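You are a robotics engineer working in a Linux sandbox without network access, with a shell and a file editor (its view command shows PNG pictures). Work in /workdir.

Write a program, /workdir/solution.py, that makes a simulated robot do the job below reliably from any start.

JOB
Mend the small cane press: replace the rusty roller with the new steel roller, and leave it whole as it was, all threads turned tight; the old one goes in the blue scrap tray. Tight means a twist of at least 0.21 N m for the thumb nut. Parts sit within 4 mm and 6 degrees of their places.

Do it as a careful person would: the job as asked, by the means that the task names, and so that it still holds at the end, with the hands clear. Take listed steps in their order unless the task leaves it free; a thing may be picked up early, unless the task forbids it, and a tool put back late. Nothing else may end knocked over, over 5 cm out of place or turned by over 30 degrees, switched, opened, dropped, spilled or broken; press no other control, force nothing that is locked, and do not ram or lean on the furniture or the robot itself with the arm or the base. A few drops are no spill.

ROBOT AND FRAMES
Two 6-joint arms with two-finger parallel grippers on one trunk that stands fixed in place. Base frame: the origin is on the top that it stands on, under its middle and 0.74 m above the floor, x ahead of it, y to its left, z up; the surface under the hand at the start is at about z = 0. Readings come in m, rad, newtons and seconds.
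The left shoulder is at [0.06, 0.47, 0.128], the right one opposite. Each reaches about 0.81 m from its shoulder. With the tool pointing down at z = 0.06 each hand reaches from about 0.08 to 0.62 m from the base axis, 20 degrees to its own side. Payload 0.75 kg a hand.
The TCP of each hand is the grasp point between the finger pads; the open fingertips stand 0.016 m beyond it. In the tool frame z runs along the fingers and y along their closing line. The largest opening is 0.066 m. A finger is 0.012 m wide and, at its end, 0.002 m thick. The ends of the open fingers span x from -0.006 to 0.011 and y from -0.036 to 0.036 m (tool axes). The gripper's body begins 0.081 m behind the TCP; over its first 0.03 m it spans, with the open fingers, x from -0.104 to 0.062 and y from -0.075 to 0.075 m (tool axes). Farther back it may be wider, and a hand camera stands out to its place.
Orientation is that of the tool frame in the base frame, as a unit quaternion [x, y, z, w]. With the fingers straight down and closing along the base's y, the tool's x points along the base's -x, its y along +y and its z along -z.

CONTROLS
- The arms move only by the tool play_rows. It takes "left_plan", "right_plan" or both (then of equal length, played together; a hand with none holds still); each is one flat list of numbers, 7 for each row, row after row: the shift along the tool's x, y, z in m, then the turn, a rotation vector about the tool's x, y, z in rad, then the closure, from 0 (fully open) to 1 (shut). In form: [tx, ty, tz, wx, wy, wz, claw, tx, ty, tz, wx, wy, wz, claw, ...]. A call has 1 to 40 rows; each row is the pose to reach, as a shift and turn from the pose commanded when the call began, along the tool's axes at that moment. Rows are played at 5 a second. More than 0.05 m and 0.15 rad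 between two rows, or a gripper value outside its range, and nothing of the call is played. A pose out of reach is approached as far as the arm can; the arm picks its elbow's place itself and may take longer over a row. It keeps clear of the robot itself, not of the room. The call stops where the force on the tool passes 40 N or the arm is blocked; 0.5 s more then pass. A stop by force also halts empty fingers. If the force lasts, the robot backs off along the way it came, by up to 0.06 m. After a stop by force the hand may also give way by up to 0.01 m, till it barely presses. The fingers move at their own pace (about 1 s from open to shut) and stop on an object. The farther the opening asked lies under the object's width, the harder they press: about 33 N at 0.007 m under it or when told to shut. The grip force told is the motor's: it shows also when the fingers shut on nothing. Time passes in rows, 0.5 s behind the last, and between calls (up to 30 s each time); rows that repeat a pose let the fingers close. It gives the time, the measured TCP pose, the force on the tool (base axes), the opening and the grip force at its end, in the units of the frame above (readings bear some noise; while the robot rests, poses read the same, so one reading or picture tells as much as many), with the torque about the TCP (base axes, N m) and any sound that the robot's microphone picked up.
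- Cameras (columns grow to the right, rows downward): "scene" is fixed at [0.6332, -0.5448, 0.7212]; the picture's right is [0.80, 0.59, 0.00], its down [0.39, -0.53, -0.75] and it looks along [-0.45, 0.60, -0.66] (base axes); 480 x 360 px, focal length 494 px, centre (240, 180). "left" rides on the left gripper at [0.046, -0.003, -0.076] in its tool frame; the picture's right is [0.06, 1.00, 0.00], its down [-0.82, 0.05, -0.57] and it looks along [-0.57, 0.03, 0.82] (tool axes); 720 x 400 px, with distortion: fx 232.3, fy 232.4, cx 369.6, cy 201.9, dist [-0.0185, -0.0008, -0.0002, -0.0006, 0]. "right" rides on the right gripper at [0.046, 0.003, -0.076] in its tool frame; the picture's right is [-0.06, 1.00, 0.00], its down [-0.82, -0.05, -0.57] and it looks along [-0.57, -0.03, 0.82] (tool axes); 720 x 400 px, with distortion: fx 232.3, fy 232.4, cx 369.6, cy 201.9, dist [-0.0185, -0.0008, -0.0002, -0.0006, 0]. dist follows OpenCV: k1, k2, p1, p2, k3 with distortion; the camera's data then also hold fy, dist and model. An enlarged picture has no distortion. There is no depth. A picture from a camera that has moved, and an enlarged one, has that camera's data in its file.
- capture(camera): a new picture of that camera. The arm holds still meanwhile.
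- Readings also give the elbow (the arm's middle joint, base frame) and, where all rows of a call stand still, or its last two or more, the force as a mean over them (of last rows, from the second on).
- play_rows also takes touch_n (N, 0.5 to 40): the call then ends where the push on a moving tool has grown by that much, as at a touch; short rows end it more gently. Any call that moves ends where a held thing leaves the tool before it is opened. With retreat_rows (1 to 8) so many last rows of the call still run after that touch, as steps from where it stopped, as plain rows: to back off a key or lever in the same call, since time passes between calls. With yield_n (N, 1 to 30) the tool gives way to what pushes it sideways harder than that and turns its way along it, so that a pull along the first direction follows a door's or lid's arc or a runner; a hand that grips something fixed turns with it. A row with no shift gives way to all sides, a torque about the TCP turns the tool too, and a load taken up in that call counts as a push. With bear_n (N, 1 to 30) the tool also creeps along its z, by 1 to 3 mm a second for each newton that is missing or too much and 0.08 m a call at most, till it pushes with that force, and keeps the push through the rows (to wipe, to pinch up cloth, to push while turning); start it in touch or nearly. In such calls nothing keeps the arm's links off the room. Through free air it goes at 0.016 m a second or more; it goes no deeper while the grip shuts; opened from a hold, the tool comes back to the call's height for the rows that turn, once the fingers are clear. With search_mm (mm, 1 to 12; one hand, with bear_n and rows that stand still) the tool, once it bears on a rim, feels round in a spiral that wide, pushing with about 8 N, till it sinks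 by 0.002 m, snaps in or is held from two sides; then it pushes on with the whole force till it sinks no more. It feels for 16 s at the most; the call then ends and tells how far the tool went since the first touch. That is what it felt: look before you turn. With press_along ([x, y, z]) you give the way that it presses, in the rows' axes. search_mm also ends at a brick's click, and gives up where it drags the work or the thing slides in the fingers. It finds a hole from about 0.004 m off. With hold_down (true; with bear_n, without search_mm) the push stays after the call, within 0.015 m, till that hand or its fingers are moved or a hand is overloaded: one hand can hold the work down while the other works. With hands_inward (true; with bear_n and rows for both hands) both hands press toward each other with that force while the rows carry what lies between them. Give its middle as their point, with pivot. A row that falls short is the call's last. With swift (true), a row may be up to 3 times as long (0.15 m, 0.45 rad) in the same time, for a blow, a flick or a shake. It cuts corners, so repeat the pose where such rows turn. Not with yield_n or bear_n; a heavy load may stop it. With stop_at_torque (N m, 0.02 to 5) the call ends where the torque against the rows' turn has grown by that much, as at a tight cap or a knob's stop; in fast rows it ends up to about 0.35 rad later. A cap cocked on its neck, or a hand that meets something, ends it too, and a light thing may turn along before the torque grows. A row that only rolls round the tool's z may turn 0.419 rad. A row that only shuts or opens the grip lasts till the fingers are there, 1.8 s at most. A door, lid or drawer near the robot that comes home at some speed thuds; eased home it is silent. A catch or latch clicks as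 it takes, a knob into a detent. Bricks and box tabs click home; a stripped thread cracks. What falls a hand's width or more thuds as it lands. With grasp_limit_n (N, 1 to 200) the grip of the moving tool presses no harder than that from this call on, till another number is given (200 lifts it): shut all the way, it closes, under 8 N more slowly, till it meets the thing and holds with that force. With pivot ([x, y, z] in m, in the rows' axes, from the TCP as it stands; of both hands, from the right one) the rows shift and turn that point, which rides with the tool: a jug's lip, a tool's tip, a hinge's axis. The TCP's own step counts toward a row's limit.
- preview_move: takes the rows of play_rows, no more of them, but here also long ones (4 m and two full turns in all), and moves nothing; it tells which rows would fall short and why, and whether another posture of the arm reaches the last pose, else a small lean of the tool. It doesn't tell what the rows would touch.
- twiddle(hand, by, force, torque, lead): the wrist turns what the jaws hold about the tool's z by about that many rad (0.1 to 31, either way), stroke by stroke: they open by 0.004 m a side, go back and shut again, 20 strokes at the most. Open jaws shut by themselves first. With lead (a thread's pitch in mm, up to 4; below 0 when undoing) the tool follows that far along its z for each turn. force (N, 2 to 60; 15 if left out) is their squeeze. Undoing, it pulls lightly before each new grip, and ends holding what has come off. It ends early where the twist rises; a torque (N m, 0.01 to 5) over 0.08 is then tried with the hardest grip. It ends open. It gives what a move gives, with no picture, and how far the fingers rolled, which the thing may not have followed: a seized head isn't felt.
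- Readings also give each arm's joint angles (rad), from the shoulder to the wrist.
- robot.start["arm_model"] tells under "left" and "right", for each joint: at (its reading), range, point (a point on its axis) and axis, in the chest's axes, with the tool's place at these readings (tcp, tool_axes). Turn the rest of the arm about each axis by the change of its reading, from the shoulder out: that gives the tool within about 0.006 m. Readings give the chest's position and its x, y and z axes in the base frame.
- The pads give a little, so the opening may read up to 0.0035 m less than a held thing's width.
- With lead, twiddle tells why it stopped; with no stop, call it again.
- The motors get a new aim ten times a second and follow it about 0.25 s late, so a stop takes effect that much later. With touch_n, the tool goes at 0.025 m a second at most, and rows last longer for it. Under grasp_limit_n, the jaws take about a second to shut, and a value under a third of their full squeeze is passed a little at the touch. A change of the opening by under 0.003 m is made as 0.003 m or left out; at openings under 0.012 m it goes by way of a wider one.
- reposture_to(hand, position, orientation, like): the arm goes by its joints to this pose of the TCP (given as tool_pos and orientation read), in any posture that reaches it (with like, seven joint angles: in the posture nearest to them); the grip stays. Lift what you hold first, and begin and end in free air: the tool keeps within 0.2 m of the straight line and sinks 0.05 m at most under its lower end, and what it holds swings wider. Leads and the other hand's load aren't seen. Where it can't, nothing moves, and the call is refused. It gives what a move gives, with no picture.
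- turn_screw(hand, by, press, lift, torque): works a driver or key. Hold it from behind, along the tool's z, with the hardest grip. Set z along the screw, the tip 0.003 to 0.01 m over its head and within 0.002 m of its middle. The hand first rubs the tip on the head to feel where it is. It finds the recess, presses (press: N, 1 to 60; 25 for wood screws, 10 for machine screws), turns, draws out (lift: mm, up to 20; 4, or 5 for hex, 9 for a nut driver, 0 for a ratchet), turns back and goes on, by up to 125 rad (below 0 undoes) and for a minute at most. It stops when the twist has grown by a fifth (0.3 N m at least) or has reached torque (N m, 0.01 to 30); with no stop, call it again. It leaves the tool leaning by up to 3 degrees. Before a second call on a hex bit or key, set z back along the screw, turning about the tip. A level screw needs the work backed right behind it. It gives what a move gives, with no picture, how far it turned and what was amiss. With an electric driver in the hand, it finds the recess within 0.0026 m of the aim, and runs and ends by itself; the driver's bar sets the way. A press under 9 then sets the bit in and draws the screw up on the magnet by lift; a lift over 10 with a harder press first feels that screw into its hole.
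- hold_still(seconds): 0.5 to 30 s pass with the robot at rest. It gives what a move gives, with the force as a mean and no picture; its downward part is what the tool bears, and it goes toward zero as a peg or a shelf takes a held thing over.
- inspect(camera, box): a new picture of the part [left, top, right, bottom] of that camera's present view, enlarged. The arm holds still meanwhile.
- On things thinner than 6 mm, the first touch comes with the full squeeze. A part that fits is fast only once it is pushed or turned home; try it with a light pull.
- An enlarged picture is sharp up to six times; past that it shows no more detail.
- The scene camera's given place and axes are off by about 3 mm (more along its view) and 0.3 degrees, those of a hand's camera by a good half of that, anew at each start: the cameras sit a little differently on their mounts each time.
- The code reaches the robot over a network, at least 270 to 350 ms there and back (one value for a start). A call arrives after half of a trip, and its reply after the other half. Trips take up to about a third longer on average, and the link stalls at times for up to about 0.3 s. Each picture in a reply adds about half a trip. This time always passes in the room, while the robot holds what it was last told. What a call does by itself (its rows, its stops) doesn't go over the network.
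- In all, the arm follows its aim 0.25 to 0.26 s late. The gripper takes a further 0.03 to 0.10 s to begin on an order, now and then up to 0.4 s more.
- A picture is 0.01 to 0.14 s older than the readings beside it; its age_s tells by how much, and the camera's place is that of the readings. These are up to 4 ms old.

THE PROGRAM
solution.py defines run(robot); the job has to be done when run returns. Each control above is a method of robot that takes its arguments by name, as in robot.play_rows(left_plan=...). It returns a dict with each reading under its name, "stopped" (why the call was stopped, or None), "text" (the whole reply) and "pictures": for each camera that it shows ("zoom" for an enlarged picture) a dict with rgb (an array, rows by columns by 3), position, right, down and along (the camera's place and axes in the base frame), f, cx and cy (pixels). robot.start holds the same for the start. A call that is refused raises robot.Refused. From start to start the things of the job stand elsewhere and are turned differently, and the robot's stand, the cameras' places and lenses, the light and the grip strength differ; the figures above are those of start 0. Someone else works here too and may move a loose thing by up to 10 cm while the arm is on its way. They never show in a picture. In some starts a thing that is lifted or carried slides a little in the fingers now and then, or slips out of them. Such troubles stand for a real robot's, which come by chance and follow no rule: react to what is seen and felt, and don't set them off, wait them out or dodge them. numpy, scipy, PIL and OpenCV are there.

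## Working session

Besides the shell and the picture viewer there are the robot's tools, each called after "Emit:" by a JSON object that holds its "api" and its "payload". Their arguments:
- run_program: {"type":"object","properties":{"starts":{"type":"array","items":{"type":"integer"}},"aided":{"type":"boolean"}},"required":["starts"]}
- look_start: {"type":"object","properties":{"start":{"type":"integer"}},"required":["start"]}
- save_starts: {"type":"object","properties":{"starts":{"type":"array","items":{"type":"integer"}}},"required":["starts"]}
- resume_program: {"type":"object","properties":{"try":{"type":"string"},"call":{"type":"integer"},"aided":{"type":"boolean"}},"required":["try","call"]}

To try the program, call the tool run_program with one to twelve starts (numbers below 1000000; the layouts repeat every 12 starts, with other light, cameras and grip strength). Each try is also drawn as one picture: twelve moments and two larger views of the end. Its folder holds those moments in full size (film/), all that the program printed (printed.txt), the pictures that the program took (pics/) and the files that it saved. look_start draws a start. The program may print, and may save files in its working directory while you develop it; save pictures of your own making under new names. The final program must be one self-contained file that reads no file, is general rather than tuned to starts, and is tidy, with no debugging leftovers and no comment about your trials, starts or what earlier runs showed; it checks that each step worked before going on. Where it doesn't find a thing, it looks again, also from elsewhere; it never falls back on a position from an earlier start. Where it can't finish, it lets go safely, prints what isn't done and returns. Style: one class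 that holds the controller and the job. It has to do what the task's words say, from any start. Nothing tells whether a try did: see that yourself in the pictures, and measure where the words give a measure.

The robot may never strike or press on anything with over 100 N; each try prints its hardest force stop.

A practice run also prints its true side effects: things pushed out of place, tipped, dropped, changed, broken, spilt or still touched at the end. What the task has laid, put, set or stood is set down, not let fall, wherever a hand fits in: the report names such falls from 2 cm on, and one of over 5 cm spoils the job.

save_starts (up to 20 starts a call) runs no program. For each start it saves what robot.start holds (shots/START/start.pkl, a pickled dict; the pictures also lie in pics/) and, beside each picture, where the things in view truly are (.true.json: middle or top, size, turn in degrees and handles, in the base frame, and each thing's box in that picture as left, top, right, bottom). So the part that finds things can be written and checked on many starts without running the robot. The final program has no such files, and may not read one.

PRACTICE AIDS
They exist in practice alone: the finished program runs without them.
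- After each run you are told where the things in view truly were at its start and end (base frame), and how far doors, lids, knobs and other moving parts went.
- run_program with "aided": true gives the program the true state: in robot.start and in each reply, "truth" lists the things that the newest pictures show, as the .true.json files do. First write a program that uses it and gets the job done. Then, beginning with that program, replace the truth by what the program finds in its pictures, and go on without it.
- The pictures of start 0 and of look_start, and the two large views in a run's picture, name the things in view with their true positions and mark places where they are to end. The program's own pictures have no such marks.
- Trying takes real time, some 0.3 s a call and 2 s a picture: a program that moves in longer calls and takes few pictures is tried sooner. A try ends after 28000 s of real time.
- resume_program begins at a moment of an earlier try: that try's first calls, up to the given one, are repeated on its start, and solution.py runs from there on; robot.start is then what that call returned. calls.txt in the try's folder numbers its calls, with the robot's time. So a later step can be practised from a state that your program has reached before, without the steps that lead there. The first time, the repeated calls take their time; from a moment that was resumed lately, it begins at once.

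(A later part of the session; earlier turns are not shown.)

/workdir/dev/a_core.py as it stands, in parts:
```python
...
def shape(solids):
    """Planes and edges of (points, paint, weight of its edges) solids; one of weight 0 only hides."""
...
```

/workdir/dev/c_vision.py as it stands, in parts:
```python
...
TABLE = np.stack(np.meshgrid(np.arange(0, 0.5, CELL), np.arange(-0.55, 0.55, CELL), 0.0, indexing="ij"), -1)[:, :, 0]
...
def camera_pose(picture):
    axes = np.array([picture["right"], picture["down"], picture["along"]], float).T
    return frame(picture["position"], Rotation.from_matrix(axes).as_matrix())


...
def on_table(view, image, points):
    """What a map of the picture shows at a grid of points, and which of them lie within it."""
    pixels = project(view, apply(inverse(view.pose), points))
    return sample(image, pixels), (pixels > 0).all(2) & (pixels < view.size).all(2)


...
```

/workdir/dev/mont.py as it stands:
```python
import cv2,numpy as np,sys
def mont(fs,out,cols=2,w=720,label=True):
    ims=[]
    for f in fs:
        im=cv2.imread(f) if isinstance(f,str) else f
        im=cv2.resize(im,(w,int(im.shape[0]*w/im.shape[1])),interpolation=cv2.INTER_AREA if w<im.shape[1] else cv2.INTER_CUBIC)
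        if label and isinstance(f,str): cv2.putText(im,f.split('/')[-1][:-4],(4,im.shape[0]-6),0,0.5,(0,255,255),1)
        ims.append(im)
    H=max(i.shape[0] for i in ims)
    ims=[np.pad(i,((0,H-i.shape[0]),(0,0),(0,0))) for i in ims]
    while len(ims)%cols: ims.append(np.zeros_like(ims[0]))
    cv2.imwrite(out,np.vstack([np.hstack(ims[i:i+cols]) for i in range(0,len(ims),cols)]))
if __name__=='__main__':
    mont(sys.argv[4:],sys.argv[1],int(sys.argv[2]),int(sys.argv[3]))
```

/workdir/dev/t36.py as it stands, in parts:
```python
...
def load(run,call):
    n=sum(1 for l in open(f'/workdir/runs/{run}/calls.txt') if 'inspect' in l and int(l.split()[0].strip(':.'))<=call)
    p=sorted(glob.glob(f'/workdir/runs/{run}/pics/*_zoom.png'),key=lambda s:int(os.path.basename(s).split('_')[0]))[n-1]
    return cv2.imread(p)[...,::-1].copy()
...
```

```bash
cd /workdir/dev && sed -n 291,540p f_job.py; cat z_debug.py; cat t37.py; cat build.sh res.sh show.sh
```

```text
        self.check_hold(hand, name)
        if self.askew(name):
            raise Setback(f"the {name} has caught on a cheek")

    def let_down(self, hand, name, place, within, radii=()):
        """Lowers a part to a place; where it stands on an edge, it circles under a light push till it sinks."""
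        for radius in (0, *radii):
            if radius:
                pressing = at_height(self.goal(name, place), self.tool(hand)[2, 3] - 0.004)
                circle = [shift(radius * np.cos(a), radius * np.sin(a)) @ pressing for a in np.arange(12) * 40 * DEG]
                self.play(hand, circle + [pressing], touching=True)
            self.lower(hand, self.goal(name, place), 0.004)
            if abs((self.place(name) - place)[2, 3]) > within:
                self.check_hold(hand, name)
            if (self.place(name) - place)[2, 3] < within:
                return
            if self.askew(name):
                break
        self.bare[np.linalg.norm(TABLE - place[:3, 3] * (1, 1, 0), axis=2) < 0.03] = 0
        raise Setback(f"the {name} does not go down to its place")

    def set_down(self, hand, name, base, poses, entry):
        thing, place = self.things[name], self.bring(hand, name, base, poses, entry)
        if base != "press":
            self.let_down(hand, name, place, 0.007 if base == "rest" else 0.005)
        elif thing.kind == "roller":
            self.enter_slots(hand, name, place)
            self.let_down(hand, name, place, 0.0055)
        else:
            self.let_down(hand, name, place, 0.003, (0.0015, 0.003, 0.0045))
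        self.relax(hand)
        self.note(name, base, place if base in ("press", "rest") else self.place(name))
        self.set_fingers(hand, min(thing.width + 0.018, OPENING))
        self.lift(hand, 0.012)
        self.spot(hand, name)

    # ------------------------------------------------------------ the nuts

    def nut_grip(self, hand, name):
        return hand_pose((self.place(name) @ at(*self.things[name].grip))[:3, 3], facing_of(self.tool(hand)))

    def reach_for_nut(self, hand, name, wrist):
        """Puts the open fingers around a nut on its stud."""
        above = shift(z=0.04) @ self.nut_grip(hand, name)
        self.set_fingers(hand, NUT_OPENING)
        self.approach(hand, hand_pose(above[:3, 3], self.bearing(hand, above)))
        self.spot(hand, name)
        self.roll_to(hand, wrist, NUT_OPENING)
        self.check_press(hand)
        self.settle(hand, shift(z=0.022) @ self.nut_grip(hand, name), 0.002)
        self.move(hand, self.nut_grip(hand, name), 0.008)

    def regrip_nut(self, hand, name, wrist):
        self.roll_to(hand, wrist, NUT_OPENING)
        self.settle(hand, self.nut_grip(hand, name), 0.0018, 0.0025)

    def turn_nut(self, hand, name, way, **options):
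        """Turns the nut as far as the wrist goes, down the thread for way 1 and up for -1; tells whether it was stopped."""
        thing, before = self.things[name], self.wrist(hand)
        stopped = self.roll_to(hand, way * ROLL, 0, **options)["stopped"]
        self.check_grip(hand, name)
        height = (thing.pose - thing.seat)[2, 3] - (self.wrist(hand) - before) / (2 * np.pi) * PITCH
        thing.pose = shift(z=np.clip(height, 0, THREAD)) @ thing.seat
        return bool(stopped)

    def unscrew(self, hand, name):
        """Undoes a nut stroke by stroke, with a light pull after each, till it comes off."""
        thing = self.things[name]
        thing.tight = False
        self.reach_for_nut(hand, name, ROLL)
        for _ in range(12):
            self.regrip_nut(hand, name, ROLL)
            self.turn_nut(hand, name, -1)
            before = self.tool(hand)
            self.move(hand, shift(z=0.007) @ before, touching=True)
            if (self.tool(hand) - before)[2, 3] > 0.0035:
                break
            self.move(hand, before, touching=True)
        else:
            raise Setback(f"the {name} does not come off")
        thing.base, thing.pose = hand, turn("x", np.pi) @ inverse(at(*thing.grip))
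        self.move(hand, shift(z=0.035) @ self.tool(hand), 0.008)
        self.check_hold(hand, name)
        self.roll_to(hand, 0, 0)

    def put_on_stud(self, hand, name):
        """Sets a nut on its stud and starts it on the thread."""
        thing = self.things[name]
        start = shift(z=THREAD) @ thing.seat
        place = self.bring(hand, name, "press", [start @ turn("z", k * 30 * DEG) for k in range(12)], thing.entry - THREAD)
        self.let_down(hand, name, place, 0.003, (0.0015, 0.003, 0.0045))
        if (self.place(name) - place)[2, 3] < -0.003:
            raise Setback(f"the {name} has missed its stud")
        self.move(hand, shift(z=-0.002) @ self.tool(hand), touching=True)
        thing.base, thing.pose = "press", start
        self.turn_nut(hand, name, 1, pace=0.15, stop_at_torque=0.12)

    def tighten(self, hand, name):
        """Turns a nut that bears in small steps while reading the twist; returns the most that it took."""
        self.regrip_nut(hand, name, 0)
        self.set_fingers(hand, 0)
        twists, means = [0.2, 0.2], [0.2]
        while len(means) < 50 and 0.1 < means[-1] < TIGHTEN_TO:
            step = np.clip((TIGHTEN_TO - means[-1]) / 5, 0.012, 0.03)
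            twists.append(self.call("play_rows", **{hand + "_plan": [0, 0, 0, 0, 0, step, 1] * 3})[hand + "_wrist_torque"][2])
            means.append(np.mean(twists[-3:]))
        self.call("play_rows", **{hand + "_plan": [0, 0, 0, 0, 0, 0, 1 - NUT_OPENING / OPENING] * 2})
        self.set_fingers(hand, NUT_OPENING)
        return max(means)

    def screw_down(self, hand, name):
        """Runs a nut down its stud, tightens it, and looks whether it sits on the bridge."""
        thing = self.things[name]
        if self.gap(hand) > thing.width + 0.005 or self.working != hand:
            self.reach_for_nut(hand, name, -ROLL)
        for _ in range(12):
            self.regrip_nut(hand, name, -ROLL)
            if self.turn_nut(hand, name, 1, pace=0.15, stop_at_torque=0.12) and self.tighten(hand, name) > TIGHT:
                break
        else:
            raise Setback(f"the {name} does not get tight")
        self.move(hand, shift(z=0.04) @ self.tool(hand), 0.01)
        self.spot(hand, name)
        thing.tight = (thing.pose - thing.seat)[2, 3] < 0.002
        if not thing.tight:
            raise Setback(f"the {name} stands too high")

    # ------------------------------------------------------------ the job

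    def take(self, hand, name):
        """Takes a part up; one that lies beyond the hand's reach is fetched by the other hand."""
        thing = self.things[name]
        if thing.base == "table" and not self.reaches(hand, self.place(name) @ self.best_grip(hand, name)):
            hand = other_hand(hand)
        if not self.arms[hand].calibrated:
            self.calibrate(hand)
        if thing.kind == "nut" and thing.base == "press":
            self.unscrew(hand, name)
        else:
            self.pick(hand, name)

    def put(self, hand, name, base):
        thing = self.things[name]
        turns = [turn("z", k * 2 * np.pi / thing.symmetry) for k in range(thing.symmetry)]
        if base == "table":
            self.parking[name] = self.free_place(hand, name, self.parking.get(name, self.place(name)))
            ground = self.parking[name] @ inverse(thing.lies[0])
            lie = min((lie @ turned for lie in thing.lies for turned in turns),
                      key=lambda lie: max(slant(self.goal(name, lie)), STEEPEST))
            self.set_down(hand, name, base, [ground @ turned @ lie for turned in turns], 0)
        elif base == "rest":
            self.set_down(hand, name, base, [thing.notch], 0.014)
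        elif base == "tray":
            self.set_down(hand, name, base, [turn("z", angle) @ at(0, -3, 4) @ thing.lies[0] for angle in (0, np.pi)], 0.035)
        elif thing.kind == "nut":
            self.put_on_stud(hand, name)
        else:
            self.set_down(hand, name, base, [thing.seat @ turned for turned in turns], thing.entry)

    def is_on(self, name, base):
        """Whether a part is on a base, and in the press also whether it is in its seat or on its thread."""
        thing = self.things[name]
        if thing.base == base == "press":
            return (thing.pose - thing.seat)[2, 3] < THREAD + 0.002 if thing.kind == "nut" else np.allclose(thing.pose, thing.seat)
        return thing.base == base

    def advance(self, hand, name, base):
        """Does the next thing that a part needs on its way to a base; tells whether nothing more is needed."""
        thing = self.things[name]
        self.seek_lost(hand)
        if thing.base in HANDS:
            ready = thing.base == hand and not (base == "press" and self.askew(name))
            self.put(thing.base, name, base if ready else thing.shelf)
        elif not self.is_on(name, base):
            self.take(hand, name)
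        elif thing.kind == "nut" and base == "press" and not thing.tight:
            self.screw_down(hand, name)
        else:
            return True
        return False

    def recover(self, name):
        """After a setback, finds out whether the part is still held and raises the hand."""
        thing, hand = self.things[name], self.working
        self.send(hand, [self.joints(hand)] * 6, touching=True)
        if thing.base == hand and self.slipped(hand, name):
            self.note(name, "table", self.place(name))
            thing.lost = True
        if thing.base != hand:
            self.set_fingers(hand, min(max(self.gap(hand), thing.width) + 0.012, OPENING))
        self.lift(hand, 0.008)
        if thing.base == hand:
            self.check_hold(hand, name)

    def transfer(self, hand, name, base):
        """Takes a part to its place on a base, going on from whatever a setback has left."""
        setbacks, upset = [], False
        for _ in range(30):
            try:
                if upset:
                    self.recover(name)
                upset = False
                if self.advance(hand, name, base):
                    return
            except Setback as setback:
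                setbacks.append(str(setback))
                upset = True
                if setbacks.count(setbacks[-1]) == setback.limit:
                    raise
        raise Failure(f"the {name} does not get to the {base}")

    def mend(self):
        self.survey()
        while self.steps:
            self.transfer(*self.steps[0])
            self.steps.pop(0)
        for hand in HANDS:
            self.go_home(hand)

    def withdraw(self):
        """Sets down whatever is still held and takes the hands away."""
        for hand in (self.working, other_hand(self.working)):
            for name in self.riders(hand):
                for base in (self.things[name].shelf, "table"):
                    with suppress(Setback):
                        if self.things[name].base == hand:
                            self.lift(hand, 0.008)
                            self.put(hand, name, base)
            with suppress(Setback):
                if self.riders(hand):
                    self.lower(hand, at_height(self.tool(hand), 0.02))
            with suppress(Setback):
                self.set_fingers(hand, min(self.gap(hand) + 0.015, OPENING))
                self.go_home(hand)


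def run(robot):
    mender = PressMender(robot)
    try:
        mender.mend()
        print("The press is mended and the rusty roller lies in the scrap tray.")
    except Failure as problem:
        mender.withdraw()
        print(f"Gave up because {problem}. Not done:", ", ".join(f"{name} to the {base}" for _, name, base in mender.steps) or "hands home")


import pickle, os, time, functools
np.set_printoptions(precision=2, suppress=True, linewidth=200)
_n = [0, 0]
_log = open("trace.txt", "w")
_fits = []
TRUE = {"new roller": "new steel roller", "top roller": "dark top roller", "rusty roller": "rusty roller", "bridge": "press bridge", "front nut": "thumb nut",
        "back nut": "thumb nut", "rest": "roller rest", "tray": "blue scrap tray"}
def trace(*a):
    print(f"[{_n[1]}]", *a, file=_log, flush=True)
def twist_text(x):
    return f"{(x[:3]*1000).round(1)} {np.degrees(x[3:]).round(1)}"
def rel(m, pose):
    P = m.place("press")
    return ((pose[:3, 3] - (0 if P is None else P[:3, 3])) / MM).round(1)
def snap(name, view, f):
    im = np.asarray(view.rgb)[..., ::-1].copy()
    if f is not None:
        for u in f.edges.pixels: cv2.circle(im, tuple(np.round(u * 16).astype(int)), 12, (255, 0, 255), -1, cv2.LINE_AA, 4)
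        name += "_%02d" % (f.fit * 100)
    _n[0] += 1
    cv2.imwrite(f"s{_n[1]:03d}_{_n[0]:03d}_{name.replace(' ', '')}.jpg", im)
_locate = locate
def locate(view, *a, **k):
    f = _locate(view, *a, **k); _fits.append((view, f)); del _fits[:-40]
    return f
def hook(name):
    def deco(fn):
        orig = getattr(PressMender, name)
        setattr(PressMender, name, lambda self, *a, **k: fn(self, functools.partial(orig, self, *a, **k), *a, **k))
    return deco
@hook("call")
def _(m, go, control, **k):
    _n[1] += 1
    r = go()
    extra = [l for l in r["text"].split("\n") if not l.startswith(("left_", "right_", "chest", "time_s", "left joints allow", "right joints allow")) and "it has an f" not in l and l.strip()]
    extra = [l for l in extra if not l.startswith("stops so far")]
    if extra or r["stopped"]: trace("   *", control, "t=%.0f" % r["time_s"], extra)
    if control == "inspect" and os.path.exists("/workdir/dev/KEEP"): checkpoint(m, None)
    return r
@hook("play")
def _(m, go, hand, poses, **k):
    try: return go()
    finally: trace("play", hand, len(poses), "to", rel(m, poses[-1]), "miss", twist_text(to_twist(inverse(poses[-1]) @ m.tool(hand))), "F", m.reading[hand + "_wrist_force"], "gap %.1f" % (m.gap(hand) / MM),
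                   "at", rel(m, m.tool(hand)))
@hook("roll_to")
def _(m, go, hand, *a, **k):
    start = m.wrist(hand); r = go()
    trace("roll", hand, "%.2f -> %.2f" % (start, m.wrist(hand)), "gap %.1f" % (m.gap(hand) / MM), "at", rel(m, m.tool(hand)), r[hand + "_wrist_force"], r[hand + "_wrist_torque"])
    return r
@hook("sight")
def _(m, go, view, name, guesses, *a):
    del _fits[:]; best = go()
    shown = best or max((f for _, f in _fits if f and hasattr(f, "paint")), key=lambda f: f.fit, default=None)
    snap(name, view, shown)
    if shown is None: trace("sight", view.camera, name, "none", truth(m, name))
    else: trace("sight", view.camera, name, "" if best else "REJECTED", "fit %.2f least %.2f paint %.2f len %d" % (shown.fit, shown.least, shown.paint, shown.length), "at", rel(m, shown.place), "yaw %.1f" % (heading(shown.place) / DEG),
          "off " + twist_text(to_twist(inverse(guesses[0]) @ shown.place)) if len(guesses) == 1 else "", truth(m, name))
    return best
@hook("find_fingers")
def _(m, go, hand):
    before = m.arms[hand].to_tool
    try: go()
    finally: snap("fingers", *_fits[-1]); trace("fingers", hand, twist_text(to_twist(inverse(before) @ m.arms[hand].to_tool)), _fits[-1][1] and _fits[-1][1].fit)
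@hook("check_press")
def _(m, go, hand):
    before = m.tool(hand); ok = go(); f = _fits[-1][1]; snap("press", *_fits[-1])
    trace("press", hand, "ok" if ok else "NOT FOUND", f and "fit %.2f len %d" % (f.fit, f.length), "change", twist_text(to_twist(inverse(before) @ m.tool(hand))))
    return ok
@hook("check_hold")
def _(m, go, hand, name):
    t = m.things[name]; before = t.pose; del _fits[:]
    try: go()
    finally:
        f = _fits and _fits[-1][1]; _fits and snap("held " + name, *_fits[-1])
        trace("held", name, f and "fit %.2f least %.2f n %d" % (f.fit, f.least, len(_fits)), "change", twist_text(to_twist(t.pose @ inverse(before))), "now", (apply(t.pose, np.multiply(t.grip, MM)) / MM).round(1), "tilt %.1f" % (m.tilt(name) / DEG),
              "at", rel(m, m.place(name)), truth(m, name))
@hook("let_down")
def _(m, go, hand, name, place, *a):
    try: go()
    finally:
        if "truth" in m.start: m.look_at("scene", name)
        trace("ended", name, "%.1f" % ((m.place(name) - place)[2, 3] / MM), rel(m, m.place(name)), truth(m, name))
@hook("tighten")
def _(m, go, hand, name):
    n = _n[1]; r = go(); trace("tightened", name, "%.2f" % r, "calls", _n[1] - n)
    return r
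@hook("advance")
def _(m, go, hand, name, base):
    try: done = go()
    except Setback as e:
        trace("SETBACK", e, truth(m, name)); checkpoint(m, "setback"); raise
    if not done: checkpoint(m, f"{name} on {m.things[name].base}")
    return done
@hook("recover")
def _(m, go, name):
    try: go()
    except Setback as e:
        trace("SETBACK in recover", e); raise
@hook("survey")
def _(m, go):
    go(); trace("parking", {k: rel(m, v) for k, v in m.parking.items()}); checkpoint(m, "survey")
def truth(self, name):
    out = [t for t in self.reading.get("truth", []) if t["name"] == TRUE.get(name, name)]
    press = [t["centre"] for t in self.start.get("truth", []) if t["name"] == "press bridge"]
    zero = np.array(press[0]) * (1, 1, 0) if press else 0
    return " ".join(f"T{((t['centre'] - zero) * 1000).round().astype(int)}/{t['yaw']:.0f}/{t['tilt']}" for t in out)
def checkpoint(m, name=""):
    d = {k: v for k, v in m.__dict__.items() if k not in ("robot", "start", "palm")}
    d["reading"] = {k: v for k, v in d["reading"].items() if k != "pictures"}
    d["things"] = {n: {k: getattr(t, k) for k in ("base", "pose", "lost", "tight", "measured") if hasattr(t, k)} for n, t in m.things.items()}
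    d["start"] = {k: v for k, v in m.start.items() if k != "pictures"}
    d["start"]["pictures"] = {c: {k: (v.shape if k == "rgb" else v) for k, v in p.items()} for c, p in m.start["pictures"].items()}
    pickle.dump((d, _n[1]), open(f"{'st' if name is None else 'ck'}{_n[1]:03d}.pkl", "wb"))
    if name is not None: trace("checkpoint", name, "t=%.0f" % m.reading["time_s"], "cpu %.0f" % time.process_time())
def restore(robot, run, n, kind="ck"):
    m = PressMender.__new__(PressMender)
    d, _n[1] = pickle.load(open(f"/workdir/runs/{run}/{kind}{n:03d}.pkl", "rb"))
    things = catalogue()
    for name, v in d["things"].items():
        things[name].__dict__.update(v)
        t = things[name]
        if t.base == "press" and t.kind != "nut" and np.allclose(t.pose, t.seat, atol=1e-3): t.pose = t.seat
    for p in d["start"]["pictures"].values(): p["rgb"] = np.zeros(p["rgb"], np.uint8)
    for arm in d["arms"].values(): arm.__dict__.setdefault("calibrated", True)
    m.working, m.steps = "right", list(STEPS)
    m.__dict__.update(d); m.robot, m.things, m.palm = robot, things, shape(palm_solids())
    return m
from off import *
for d in sorted(glob.glob('/workdir/runs/030_start*')+glob.glob('/workdir/runs/018_start*')):
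    out=[]
    for c in ('scene','left','right'):
        p=json.load(open(f'{d}/pics/000_{c}.json')); p['rgb']=cv2.imread(f'{d}/pics/000_{c}.png')[...,::-1].copy()
        out.append(str(np.round(make_view(p).table,2)).ljust(22))
    print(d[-2:],*out)
#!/bin/bash
cd /workdir/dev; cat a_core.py b_models.py c_vision.py d_arm.py e_ctl.py $(ls f_*.py 2>/dev/null) z_debug.py "$@" > ../solution.py; python3 -m py_compile ../solution.py
#!/bin/bash
# res.sh run ck nsteps recover(0/1) : build a solution that goes on from a checkpoint
cat > /workdir/dev/x_res.py <<P


def run(robot):
    m = restore(robot, "$1", $2)
    m.steps = m.steps[:$3]
    PressMender.survey = lambda self: None
    try:
        if $4: m.recover(m.steps[0][1])
        m.mend(); print("done")
    except Failure as problem:
        m.withdraw(); print("gave up", problem, m.steps)
P
cd /workdir/dev && ./build.sh x_res.py
#!/bin/bash
cd /workdir/runs; d=${1:-$(ls -td 0* | head -1)}; echo $d; grep -vE "\] (play|roll|press \w+ ok|checkpoint)" $d/trace.txt | sed 's/  */ /g; s/\[ /[/g; s/ off \[[^T]*/ /; s/ change \[[^n]*now/ now/' | cut -c1-150
```

```bash
cd /workdir/dev && cat off.py | head -40; OMP_NUM_THREADS=1 python3 t37.py; ls /workdir/shots | head -50 | tr '\n' ' '; ls /workdir/runs | sed 's/_start.*//' | uniq -c | tr '\n' ' '
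```

```text
"""offline: state + picture of call n of a run"""
import sys, os, json, glob
sys.path.insert(0,'/workdir/dev')
from mont import mont
os.makedirs('/tmp/off',exist_ok=True); os.chdir('/tmp/off')
src=''.join(open('/workdir/dev/'+f).read() for f in ['a_core.py','b_models.py','c_vision.py','d_arm.py','e_ctl.py']+sorted(os.path.basename(p) for p in glob.glob('/workdir/dev/f_*.py'))+['z_debug.py'])
exec(compile(src,'sol','exec'))
def trace(*a): print(*a)
def calls(run): return sorted(int(os.path.basename(p)[2:-4]) for p in glob.glob(f'/workdir/runs/{run}/st*.pkl'))
def state(run,n):
    m=restore(None,run,n,'st'); k=calls(run).index(n)
    p=sorted(glob.glob(f'/workdir/runs/{run}/pics/*_zoom.png'),key=lambda s:int(os.path.basename(s).split('_')[0]))[k]
    c=json.load(open(p.replace('.png','.json'))); c['rgb']=cv2.imread(p)[...,::-1].copy()
    pos=np.array(c['position']); cams={h:m.read_tool(h)[:3,3] for h in HANDS}; cams['scene']=np.array(m.start['pictures']['scene']['position'])
    camera=min(cams,key=lambda h:np.linalg.norm(cams[h]-pos))
    v=make_view(c,m.tints[camera]); v.camera=camera
    if camera in HANDS:
        m.arms[camera].seen=v.pose; v.pose,v.doubt=m.camera(camera),m.camera_doubt(camera)
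    else: v.pose,v.doubt=m.scene_camera@inverse(camera_pose(m.start['pictures']['scene']))@v.pose,spread(np.eye(4),2.5,.2)
    return m,v
def draw(v,outs,k=1,cols=((255,0,255),(0,255,255),(255,255,0),(255,0,0),(255,255,255)),gain=1):
    im=cv2.resize(np.clip(np.asarray(v.rgb)*float(gain),0,255).astype(np.uint8),None,fx=k,fy=k,interpolation=cv2.INTER_CUBIC)[...,::-1].copy()
    for j,o in enumerate(outs):
        if o is None: continue
        for u in o.pixels: cv2.circle(im,tuple(np.round(((u+.5)*k-.5)*16).astype(int)),int(10*k**.5),cols[j%len(cols)],-1,cv2.LINE_AA,4)
    return im
def ortho(v,pose,size,scale,gain=1):
    g=np.dstack(np.meshgrid(np.arange(-size,size,1/scale),np.arange(-size,size,1/scale),0.))*MM
    im,_=on_table(v,np.asarray(v.rgb),apply(pose,g)); return np.clip(im*float(gain),0,255).astype(np.uint8)[...,::-1].copy()
13 [-0.29  0.19  0.35]    [-0.23  0.23  0.34]    [-0.18  0.19  0.34]   
14 [-0.4   0.22  0.42]    [-0.09  0.21  0.36]    [-0.26  0.19  0.36]   
16 [-0.37  0.21  0.4 ]    [-0.22  0.17  0.34]    [-0.29  0.19  0.35]   
17 [-0.37  0.22  0.44]    [-0.24  0.19  0.37]    [-0.1   0.21  0.41]   
20 [-0.34  0.17  0.36]    [-0.06  0.19  0.31]    [-0.47  0.18  0.32]   
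21 [-0.4   0.18  0.38]    [-0.14  0.15  0.32]    [-0.14  0.22  0.38]   
22 [-0.39  0.22  0.38]    [-0.27  0.17  0.39]    [-0.09  0.2   0.36]   
23 [-0.38  0.2   0.38]    [-0.2   0.14  0.28]    [-0.17  0.16  0.32]   
24 [-0.21  0.18  0.33]    [0.03 0.15 0.29]       [-0.3   0.14  0.29]   
27 [-0.38  0.16  0.38]    [-0.22  0.17  0.34]    [-0.29  0.2   0.39]   
30 [-0.29  0.17  0.38]    [-0.1   0.17  0.33]    [-0.15  0.16  0.35]   
31 [-0.37  0.24  0.39]    [-0.24  0.19  0.34]    [-0.22  0.2   0.36]   
36 [-0.43  0.16  0.35]    [-0.17  0.14  0.3 ]    [-1.81  0.04  0.81]   
37 [-0.24  0.16  0.35]    [-0.14  0.1   0.31]    [-0.31  0.2   0.36]   
38 [-0.36  0.16  0.34]    [-0.14  0.18  0.32]    [-0.2   0.19  0.34]   
39 [-0.41  0.2   0.36]    [-0.17  0.17  0.33]    [-0.4   0.16  0.35]   
40 [-0.5   0.12  0.32]    [-0.31  0.14  0.29]    [-0.32  0.16  0.3 ]   
41 [-0.41  0.2   0.4 ]    [-0.19  0.19  0.35]    [-0.04  0.19  0.38]   
42 [-0.31  0.14  0.34]    [-0.16  0.14  0.29]    [-0.27  0.16  0.34]   
43 [-0.22  0.22  0.4 ]    [-0.15  0.14  0.34]    [-0.5   0.2   0.36]   
44 [-0.39  0.18  0.37]    [-0.32  0.17  0.32]    [-0.11  0.16  0.33]   
45 [-0.31  0.21  0.38]    [-0.18  0.17  0.34]    [-0.25  0.2   0.38]   
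46 [-0.32  0.19  0.37]    [-0.19  0.2   0.33]    [-0.19  0.17  0.32]   
47 [-0.39  0.22  0.4 ]    [-0.18  0.19  0.36]    [-0.22  0.21  0.35]   
0 1 10 11 2 3 4 5 6 7 8 9       1 002       3 003       1 004       1 005       2 006       1 007       2 008       2 009       1 010       3 011       4 012       1 013      12 014       1 015       8 016       4 017      12 018       1 019       1 020       1 021       1 022       1 023       6 024       1 025       1 026       6 027       1 028       6 029      12 030 
```

```bash
cd /workdir && python3 dev/mont.py /tmp/a.png 3 520 runs/030_start36/pics/000_scene.png runs/030_start36/pics/000_left.png runs/030_start36/pics/000_right.png runs/030_start37/pics/000_scene.png runs/030_start37/pics/000_left.png runs/030_start37/pics/000_right.png && echo ok
```

```text
ok
```

View /tmp/a.png

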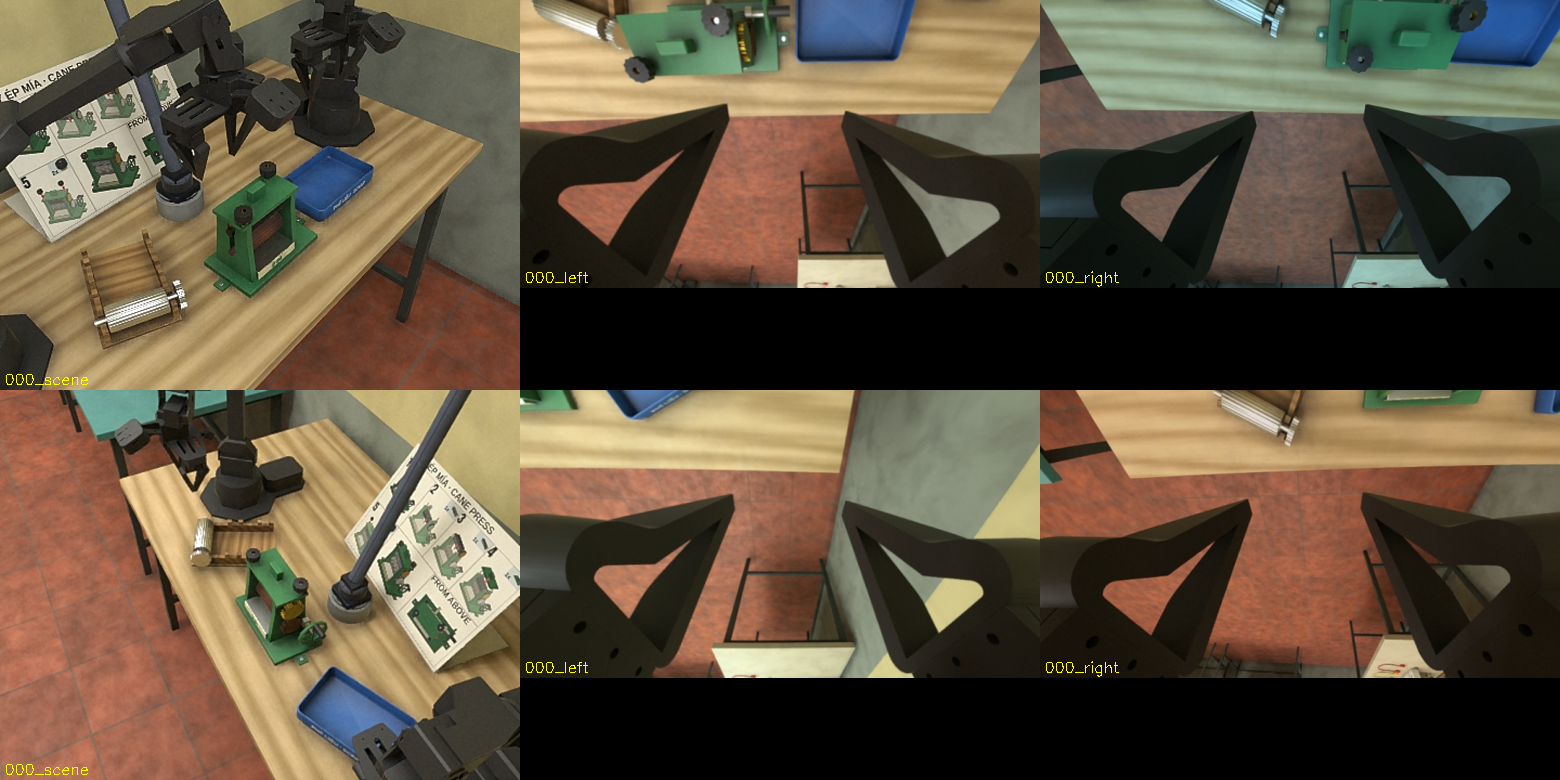

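Emit:
{"api": "save_starts", "payload": {"starts": [1000,1001,1002,1003,1004,1005,1006,1007,1008,1009,1010,1011,1012,1013,1014,1015,1016,1017,1018,1019]}}

```text
shots/1000: start.pkl, pics/000_scene.true.json, pics/000_right.true.json, pics/000_left.true.json
shots/1001: start.pkl, pics/000_scene.true.json, pics/000_right.true.json, pics/000_left.true.json
shots/1002: start.pkl, pics/000_scene.true.json, pics/000_right.true.json, pics/000_left.true.json
shots/1003: start.pkl, pics/000_scene.true.json, pics/000_right.true.json, pics/000_left.true.json
shots/1004: start.pkl, pics/000_scene.true.json, pics/000_right.true.json, pics/000_left.true.json
shots/1005: start.pkl, pics/000_scene.true.json, pics/000_right.true.json, pics/000_left.true.json
shots/1006: start.pkl, pics/000_scene.true.json, pics/000_right.true.json, pics/000_left.true.json
shots/1007: start.pkl, pics/000_scene.true.json, pics/000_right.true.json, pics/000_left.true.json
shots/1008: start.pkl, pics/000_scene.true.json, pics/000_right.true.json, pics/000_left.true.json
shots/1009: start.pkl, pics/000_scene.true.json, pics/000_right.true.json, pics/000_left.true.json
shots/1010: start.pkl, pics/000_scene.true.json, pics/000_right.true.json, pics/000_left.true.json
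shots/1011: start.pkl, pics/000_scene.true.json, pics/000_right.true.json, pics/000_left.true.json
shots/1012: start.pkl, pics/000_scene.true.json, pics/000_right.true.json, pics/000_left.true.json
shots/1013: start.pkl, pics/000_scene.true.json, pics/000_right.true.json, pics/000_left.true.json
shots/1014: start.pkl, pics/000_scene.true.json, pics/000_right.true.json, pics/000_left.true.json
shots/1015: start.pkl, pics/000_scene.true.json, pics/000_right.true.json, pics/000_left.true.json
shots/1016: start.pkl, pics/000_scene.true.json, pics/000_right.true.json, pics/000_left.true.json
shots/1017: start.pkl, pics/000_scene.true.json, pics/000_right.true.json, pics/000_left.true.json
shots/1018: start.pkl, pics/000_scene.true.json, pics/000_right.true.json, pics/000_left.true.json
shots/1019: start.pkl, pics/000_scene.true.json, pics/000_right.true.json, pics/000_left.true.json
```

Emit:
{"api": "save_starts", "payload": {"starts": [1020,1021,1022,1023,1024,1025,1026,1027,1028,1029,1030,1031,1032,1033,1034,1035,1036,1037,1038,1039]}}

```text
shots/1020: start.pkl, pics/000_scene.true.json, pics/000_right.true.json, pics/000_left.true.json
shots/1021: start.pkl, pics/000_scene.true.json, pics/000_right.true.json, pics/000_left.true.json
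shots/1022: start.pkl, pics/000_scene.true.json, pics/000_right.true.json, pics/000_left.true.json
shots/1023: start.pkl, pics/000_scene.true.json, pics/000_right.true.json, pics/000_left.true.json
shots/1024: start.pkl, pics/000_scene.true.json, pics/000_right.true.json, pics/000_left.true.json
shots/1025: start.pkl, pics/000_scene.true.json, pics/000_right.true.json, pics/000_left.true.json
shots/1026: start.pkl, pics/000_scene.true.json, pics/000_right.true.json, pics/000_left.true.json
shots/1027: start.pkl, pics/000_scene.true.json, pics/000_right.true.json, pics/000_left.true.json
shots/1028: start.pkl, pics/000_scene.true.json, pics/000_right.true.json, pics/000_left.true.json
shots/1029: start.pkl, pics/000_scene.true.json, pics/000_right.true.json, pics/000_left.true.json
shots/1030: start.pkl, pics/000_scene.true.json, pics/000_right.true.json, pics/000_left.true.json
shots/1031: start.pkl, pics/000_scene.true.json, pics/000_right.true.json, pics/000_left.true.json
shots/1032: start.pkl, pics/000_scene.true.json, pics/000_right.true.json, pics/000_left.true.json
shots/1033: start.pkl, pics/000_scene.true.json, pics/000_right.true.json, pics/000_left.true.json
shots/1034: start.pkl, pics/000_scene.true.json, pics/000_right.true.json, pics/000_left.true.json
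shots/1035: start.pkl, pics/000_scene.true.json, pics/000_right.true.json, pics/000_left.true.json
shots/1036: start.pkl, pics/000_scene.true.json, pics/000_right.true.json, pics/000_left.true.json
shots/1037: start.pkl, pics/000_scene.true.json, pics/000_right.true.json, pics/000_left.true.json
shots/1038: start.pkl, pics/000_scene.true.json, pics/000_right.true.json, pics/000_left.true.json
shots/1039: start.pkl, pics/000_scene.true.json, pics/000_right.true.json, pics/000_left.true.json
```

Emit:
{"api": "save_starts", "payload": {"starts": [1040,1041,1042,1043,1044,1045,1046,1047,1048,1049,1050,1051,1052,1053,1054,1055,1056,1057,1058,1059]}}

```text
shots/1040: start.pkl, pics/000_scene.true.json, pics/000_right.true.json, pics/000_left.true.json
shots/1041: start.pkl, pics/000_scene.true.json, pics/000_right.true.json, pics/000_left.true.json
shots/1042: start.pkl, pics/000_scene.true.json, pics/000_right.true.json, pics/000_left.true.json
shots/1043: start.pkl, pics/000_scene.true.json, pics/000_right.true.json, pics/000_left.true.json
shots/1044: start.pkl, pics/000_scene.true.json, pics/000_right.true.json, pics/000_left.true.json
shots/1045: start.pkl, pics/000_scene.true.json, pics/000_right.true.json, pics/000_left.true.json
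shots/1046: start.pkl, pics/000_scene.true.json, pics/000_right.true.json, pics/000_left.true.json
shots/1047: start.pkl, pics/000_scene.true.json, pics/000_right.true.json, pics/000_left.true.json
shots/1048: start.pkl, pics/000_scene.true.json, pics/000_right.true.json, pics/000_left.true.json
shots/1049: start.pkl, pics/000_scene.true.json, pics/000_right.true.json, pics/000_left.true.json
shots/1050: start.pkl, pics/000_scene.true.json, pics/000_right.true.json, pics/000_left.true.json
shots/1051: start.pkl, pics/000_scene.true.json, pics/000_right.true.json, pics/000_left.true.json
shots/1052: start.pkl, pics/000_scene.true.json, pics/000_right.true.json, pics/000_left.true.json
shots/1053: start.pkl, pics/000_scene.true.json, pics/000_right.true.json, pics/000_left.true.json
shots/1054: start.pkl, pics/000_scene.true.json, pics/000_right.true.json, pics/000_left.true.json
shots/1055: start.pkl, pics/000_scene.true.json, pics/000_right.true.json, pics/000_left.true.json
shots/1056: start.pkl, pics/000_scene.true.json, pics/000_right.true.json, pics/000_left.true.json
shots/1057: start.pkl, pics/000_scene.true.json, pics/000_right.true.json, pics/000_left.true.json
shots/1058: start.pkl, pics/000_scene.true.json, pics/000_right.true.json, pics/000_left.true.json
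shots/1059: start.pkl, pics/000_scene.true.json, pics/000_right.true.json, pics/000_left.true.json
```

Emit:
{"api": "save_starts", "payload": {"starts": [1060,1061,1062,1063,1064,1065,1066,1067,1068,1069,1070,1071,1072,1073,1074,1075,1076,1077,1078,1079]}}

```text
shots/1060: start.pkl, pics/000_scene.true.json, pics/000_right.true.json, pics/000_left.true.json
shots/1061: start.pkl, pics/000_scene.true.json, pics/000_right.true.json, pics/000_left.true.json
shots/1062: start.pkl, pics/000_scene.true.json, pics/000_right.true.json, pics/000_left.true.json
shots/1063: start.pkl, pics/000_scene.true.json, pics/000_right.true.json, pics/000_left.true.json
shots/1064: start.pkl, pics/000_scene.true.json, pics/000_right.true.json, pics/000_left.true.json
shots/1065: start.pkl, pics/000_scene.true.json, pics/000_right.true.json, pics/000_left.true.json
shots/1066: start.pkl, pics/000_scene.true.json, pics/000_right.true.json, pics/000_left.true.json
shots/1067: start.pkl, pics/000_scene.true.json, pics/000_right.true.json, pics/000_left.true.json
shots/1068: start.pkl, pics/000_scene.true.json, pics/000_right.true.json, pics/000_left.true.json
shots/1069: start.pkl, pics/000_scene.true.json, pics/000_right.true.json, pics/000_left.true.json
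shots/1070: start.pkl, pics/000_scene.true.json, pics/000_right.true.json, pics/000_left.true.json
shots/1071: start.pkl, pics/000_scene.true.json, pics/000_right.true.json, pics/000_left.true.json
shots/1072: start.pkl, pics/000_scene.true.json, pics/000_right.true.json, pics/000_left.true.json
shots/1073: start.pkl, pics/000_scene.true.json, pics/000_right.true.json, pics/000_left.true.json
shots/1074: start.pkl, pics/000_scene.true.json, pics/000_right.true.json, pics/000_left.true.json
shots/1075: start.pkl, pics/000_scene.true.json, pics/000_right.true.json, pics/000_left.true.json
shots/1076: start.pkl, pics/000_scene.true.json, pics/000_right.true.json, pics/000_left.true.json
shots/1077: start.pkl, pics/000_scene.true.json, pics/000_right.true.json, pics/000_left.true.json
shots/1078: start.pkl, pics/000_scene.true.json, pics/000_right.true.json, pics/000_left.true.json
shots/1079: start.pkl, pics/000_scene.true.json, pics/000_right.true.json, pics/000_left.true.json
```

Emit:
{"api": "save_starts", "payload": {"starts": [1080,1081,1082,1083,1084,1085,1086,1087,1088,1089,1090,1091,1092,1093,1094,1095,1096,1097,1098,1099]}}

```text
shots/1080: start.pkl, pics/000_scene.true.json, pics/000_right.true.json, pics/000_left.true.json
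shots/1081: start.pkl, pics/000_scene.true.json, pics/000_right.true.json, pics/000_left.true.json
shots/1082: start.pkl, pics/000_scene.true.json, pics/000_right.true.json, pics/000_left.true.json
shots/1083: start.pkl, pics/000_scene.true.json, pics/000_right.true.json, pics/000_left.true.json
shots/1084: start.pkl, pics/000_scene.true.json, pics/000_right.true.json, pics/000_left.true.json
shots/1085: start.pkl, pics/000_scene.true.json, pics/000_right.true.json, pics/000_left.true.json
shots/1086: start.pkl, pics/000_scene.true.json, pics/000_right.true.json, pics/000_left.true.json
shots/1087: start.pkl, pics/000_scene.true.json, pics/000_right.true.json, pics/000_left.true.json
shots/1088: start.pkl, pics/000_scene.true.json, pics/000_right.true.json, pics/000_left.true.json
shots/1089: start.pkl, pics/000_scene.true.json, pics/000_right.true.json, pics/000_left.true.json
shots/1090: start.pkl, pics/000_scene.true.json, pics/000_right.true.json, pics/000_left.true.json
shots/1091: start.pkl, pics/000_scene.true.json, pics/000_right.true.json, pics/000_left.true.json
shots/1092: start.pkl, pics/000_scene.true.json, pics/000_right.true.json, pics/000_left.true.json
shots/1093: start.pkl, pics/000_scene.true.json, pics/000_right.true.json, pics/000_left.true.json
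shots/1094: start.pkl, pics/000_scene.true.json, pics/000_right.true.json, pics/000_left.true.json
shots/1095: start.pkl, pics/000_scene.true.json, pics/000_right.true.json, pics/000_left.true.json
shots/1096: start.pkl, pics/000_scene.true.json, pics/000_right.true.json, pics/000_left.true.json
shots/1097: start.pkl, pics/000_scene.true.json, pics/000_right.true.json, pics/000_left.true.json
shots/1098: start.pkl, pics/000_scene.true.json, pics/000_right.true.json, pics/000_left.true.json
shots/1099: start.pkl, pics/000_scene.true.json, pics/000_right.true.json, pics/000_left.true.json
```

```bash
cd /workdir/dev && ls ../shots | wc -l && cat > t38.py <<'E'
from off import *
import pickle
rows=[]
def pics():
    for d in sorted(glob.glob('/workdir/shots/*'),key=lambda s:int(os.path.basename(s)))+sorted(glob.glob('/workdir/runs/030_start*')+glob.glob('/workdir/runs/018_start*')):
        for c in ('scene','left','right'):
            p=json.load(open(f'{d}/pics/000_{c}.json')); p['rgb']=cv2.imread(f'{d}/pics/000_{c}.png')[...,::-1].copy()
            yield os.path.basename(d),c,p
for n,c,p in pics():
    rgb=p['rgb'].astype(np.float32)/255
    view=Record(f=p["f"], centre=np.array([p["cx"], p["cy"]]) - 0.5, size=np.array(rgb.shape[1::-1]),pose=camera_pose(p))
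    s,inside=on_table(view,cv2.GaussianBlur(rgb,(0,0),1.0),TABLE[:70,30:-30]); s=s[inside]
    l=s.mean(1); b=s[l>0.6*np.percentile(l,95)]; t=np.median(b,0)
    g=cv2.cvtColor(rgb,cv2.COLOR_RGB2GRAY); noise=np.median(np.abs(g-cv2.blur(g,(3,3))))*255
    rows.append((n,c,len(s),len(b)/len(s),*t,np.log(t[0]/t[1]),np.log(t[1]/t[2]),noise,np.percentile(np.abs(cv2.Laplacian(cv2.GaussianBlur(g,(0,0),.7),-1)),99.5)/t.mean()))
a=np.array([r[2:] for r in rows]); pickle.dump(rows,open('/tmp/tints.pkl','wb'))
print('n share r g b rg gb noise sharp')
for c in ('scene','left','right'):
    k=np.array([r[1]==c for r in rows]); print(c)
    for q in (0,2,50,98,100): print(q,np.percentile(a[k],q,axis=0).round(2))
for r in rows:
    if abs(r[7]-0.19)>0.09 or abs(r[8]-0.37)>0.11 or r[5]<0.48 or r[4]>0.99: print(r[:2],np.round(r[2:],2))
E
OMP_NUM_THREADS=1 python3 t38.py
```

```text
112
n share r g b rg gb noise sharp
scene
0 [9510.      0.41    0.49    0.42    0.28    0.1     0.22    0.69    0.34]
2 [10152.4      0.43     0.55     0.44     0.29     0.12     0.3      0.75     0.35]
50 [11115.       0.56     0.64     0.53     0.36     0.2      0.38     1.22     0.5 ]
98 [11200.       0.65     0.76     0.64     0.45     0.26     0.46     1.95     0.7 ]
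100 [11200.       0.67     0.88     0.68     0.48     0.29     0.49     2.21     0.75]
left
0 [2143.      0.56    0.59    0.49    0.33    0.05    0.15    0.42    0.1 ]
2 [2163.7     0.58    0.62    0.53    0.36    0.11    0.2     0.46    0.11]
50 [3551.      0.81    0.79    0.65    0.47    0.19    0.34    0.74    0.17]
98 [5430.5     0.98    0.98    0.82    0.59    0.25    0.43    1.33    0.27]
100 [5516.      1.      0.99    0.84    0.63    0.28    0.45    1.4     0.28]
right
0 [2090.      0.45    0.53    0.46    0.31   -0.13    0.2     0.41    0.09]
2 [2122.      0.47    0.58    0.49    0.33    0.15    0.3     0.45    0.1 ]
50 [4250.      0.76    0.75    0.62    0.43    0.19    0.38    0.76    0.18]
98 [5383.1     0.93    0.89    0.74    0.52    0.25    0.44    1.36    0.26]
100 [5417.      0.95    0.94    0.76    0.56    0.31    0.45    1.41    0.27]
('0', 'scene') [10689.       0.6      0.61     0.47     0.3      0.26     0.46     1.36     0.42]
('4', 'scene') [11010.       0.59     0.49     0.44     0.35     0.1      0.22     1.04     0.46]
('4', 'left') [2163.      0.85    0.67    0.53    0.42    0.22    0.25    0.67    0.16]
('5', 'left') [2217.      0.83    0.89    0.72    0.58    0.21    0.22    0.56    0.13]
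('9', 'scene') [11200.       0.58     0.57     0.45     0.3      0.24     0.39     1.6      0.62]
('1001', 'left') [2394.      0.81    0.75    0.62    0.5     0.19    0.2     0.98    0.2 ]
('1004', 'scene') [11200.       0.63     0.59     0.46     0.3      0.24     0.42     0.86     0.44]
('1007', 'scene') [11145.       0.59     0.59     0.48     0.33     0.21     0.37     1.26     0.66]
('1008', 'scene') [11200.       0.58     0.53     0.42     0.28     0.22     0.42     0.81     0.45]
('1012', 'scene') [11200.       0.52     0.6      0.47     0.31     0.25     0.4      0.81     0.61]
('1013', 'left') [2175.      0.81    0.75    0.64    0.52    0.15    0.21    0.47    0.14]
('1019', 'left') [5004.      0.62    0.63    0.56    0.45    0.11    0.22    0.63    0.27]
('1031', 'left') [5332.      0.6     0.61    0.58    0.46    0.05    0.24    1.31    0.16]
('1037', 'scene') [11174.       0.58     0.67     0.52     0.32     0.25     0.49     0.99     0.37]
('1043', 'scene') [11193.       0.5      0.57     0.47     0.31     0.21     0.39     1.       0.61]
('1046', 'left') [3822.      0.88    0.99    0.84    0.63    0.16    0.3     0.89    0.15]
('1049', 'left') [2335.      0.83    0.72    0.62    0.52    0.15    0.18    0.67    0.15]
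('1053', 'scene') [11200.       0.63     0.57     0.45     0.3      0.24     0.41     1.61     0.54]
('1056', 'scene') [11200.       0.49     0.56     0.47     0.32     0.19     0.39     1.46     0.36]
('1057', 'scene') [10702.       0.57     0.55     0.48     0.35     0.15     0.31     1.62     0.48]
('1061', 'left') [2180.      0.8     0.83    0.66    0.54    0.22    0.21    0.46    0.14]
('1064', 'scene') [11200.       0.56     0.58     0.47     0.32     0.21     0.38     1.31     0.62]
('1065', 'scene') [11200.       0.6      0.55     0.47     0.32     0.17     0.38     0.74     0.38]
('1066', 'scene') [10565.       0.55     0.6      0.48     0.32     0.23     0.4      0.97     0.65]
('1067', 'scene') [11200.       0.54     0.52     0.42     0.29     0.21     0.38     0.99     0.75]
('1073', 'left') [2186.      0.8     0.64    0.54    0.42    0.18    0.25    0.76    0.12]
('1079', 'scene') [11200.       0.53     0.57     0.47     0.33     0.19     0.34     1.03     0.54]
('1079', 'left') [5355.      0.59    0.72    0.64    0.51    0.11    0.23    0.85    0.25]
('1084', 'scene') [10677.       0.47     0.73     0.55     0.35     0.29     0.44     1.62     0.69]
('1085', 'left') [2169.      0.8     0.64    0.56    0.49    0.13    0.15    0.46    0.22]
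('1086', 'scene') [11200.       0.5      0.55     0.44     0.29     0.23     0.42     1.43     0.4 ]
('1088', 'left') [2176.      0.98    0.99    0.82    0.58    0.19    0.34    0.66    0.23]
('1089', 'right') [3776.      0.79    0.94    0.69    0.44    0.31    0.44    0.92    0.16]
('1094', 'right') [4809.      0.76    0.57    0.48    0.32    0.19    0.39    0.98    0.16]
('1096', 'scene') [11200.       0.59     0.58     0.45     0.31     0.26     0.38     1.       0.44]
('1097', 'left') [2215.      0.82    0.85    0.69    0.56    0.2     0.21    0.57    0.16]
('018_start23', 'left') [5210.      0.64    0.7     0.65    0.52    0.08    0.22    1.17    0.18]
('030_start36', 'right') [5229.      0.6     0.53    0.6     0.49   -0.13    0.2     0.48    0.19]
('030_start40', 'left') [2156.      0.85    0.67    0.57    0.45    0.16    0.23    0.52    0.2 ]
('030_start43', 'right') [5264.      0.65    0.58    0.46    0.31    0.22    0.4     1.06    0.24]
```

```bash
cd /workdir && python3 dev/mont.py /tmp/a.png 3 520 shots/1085/pics/000_left.png shots/1049/pics/000_left.png shots/1031/pics/000_left.png shots/1089/pics/000_right.png shots/4/pics/000_scene.png shots/1084/pics/000_scene.png && echo ok
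```

```text
ok
```

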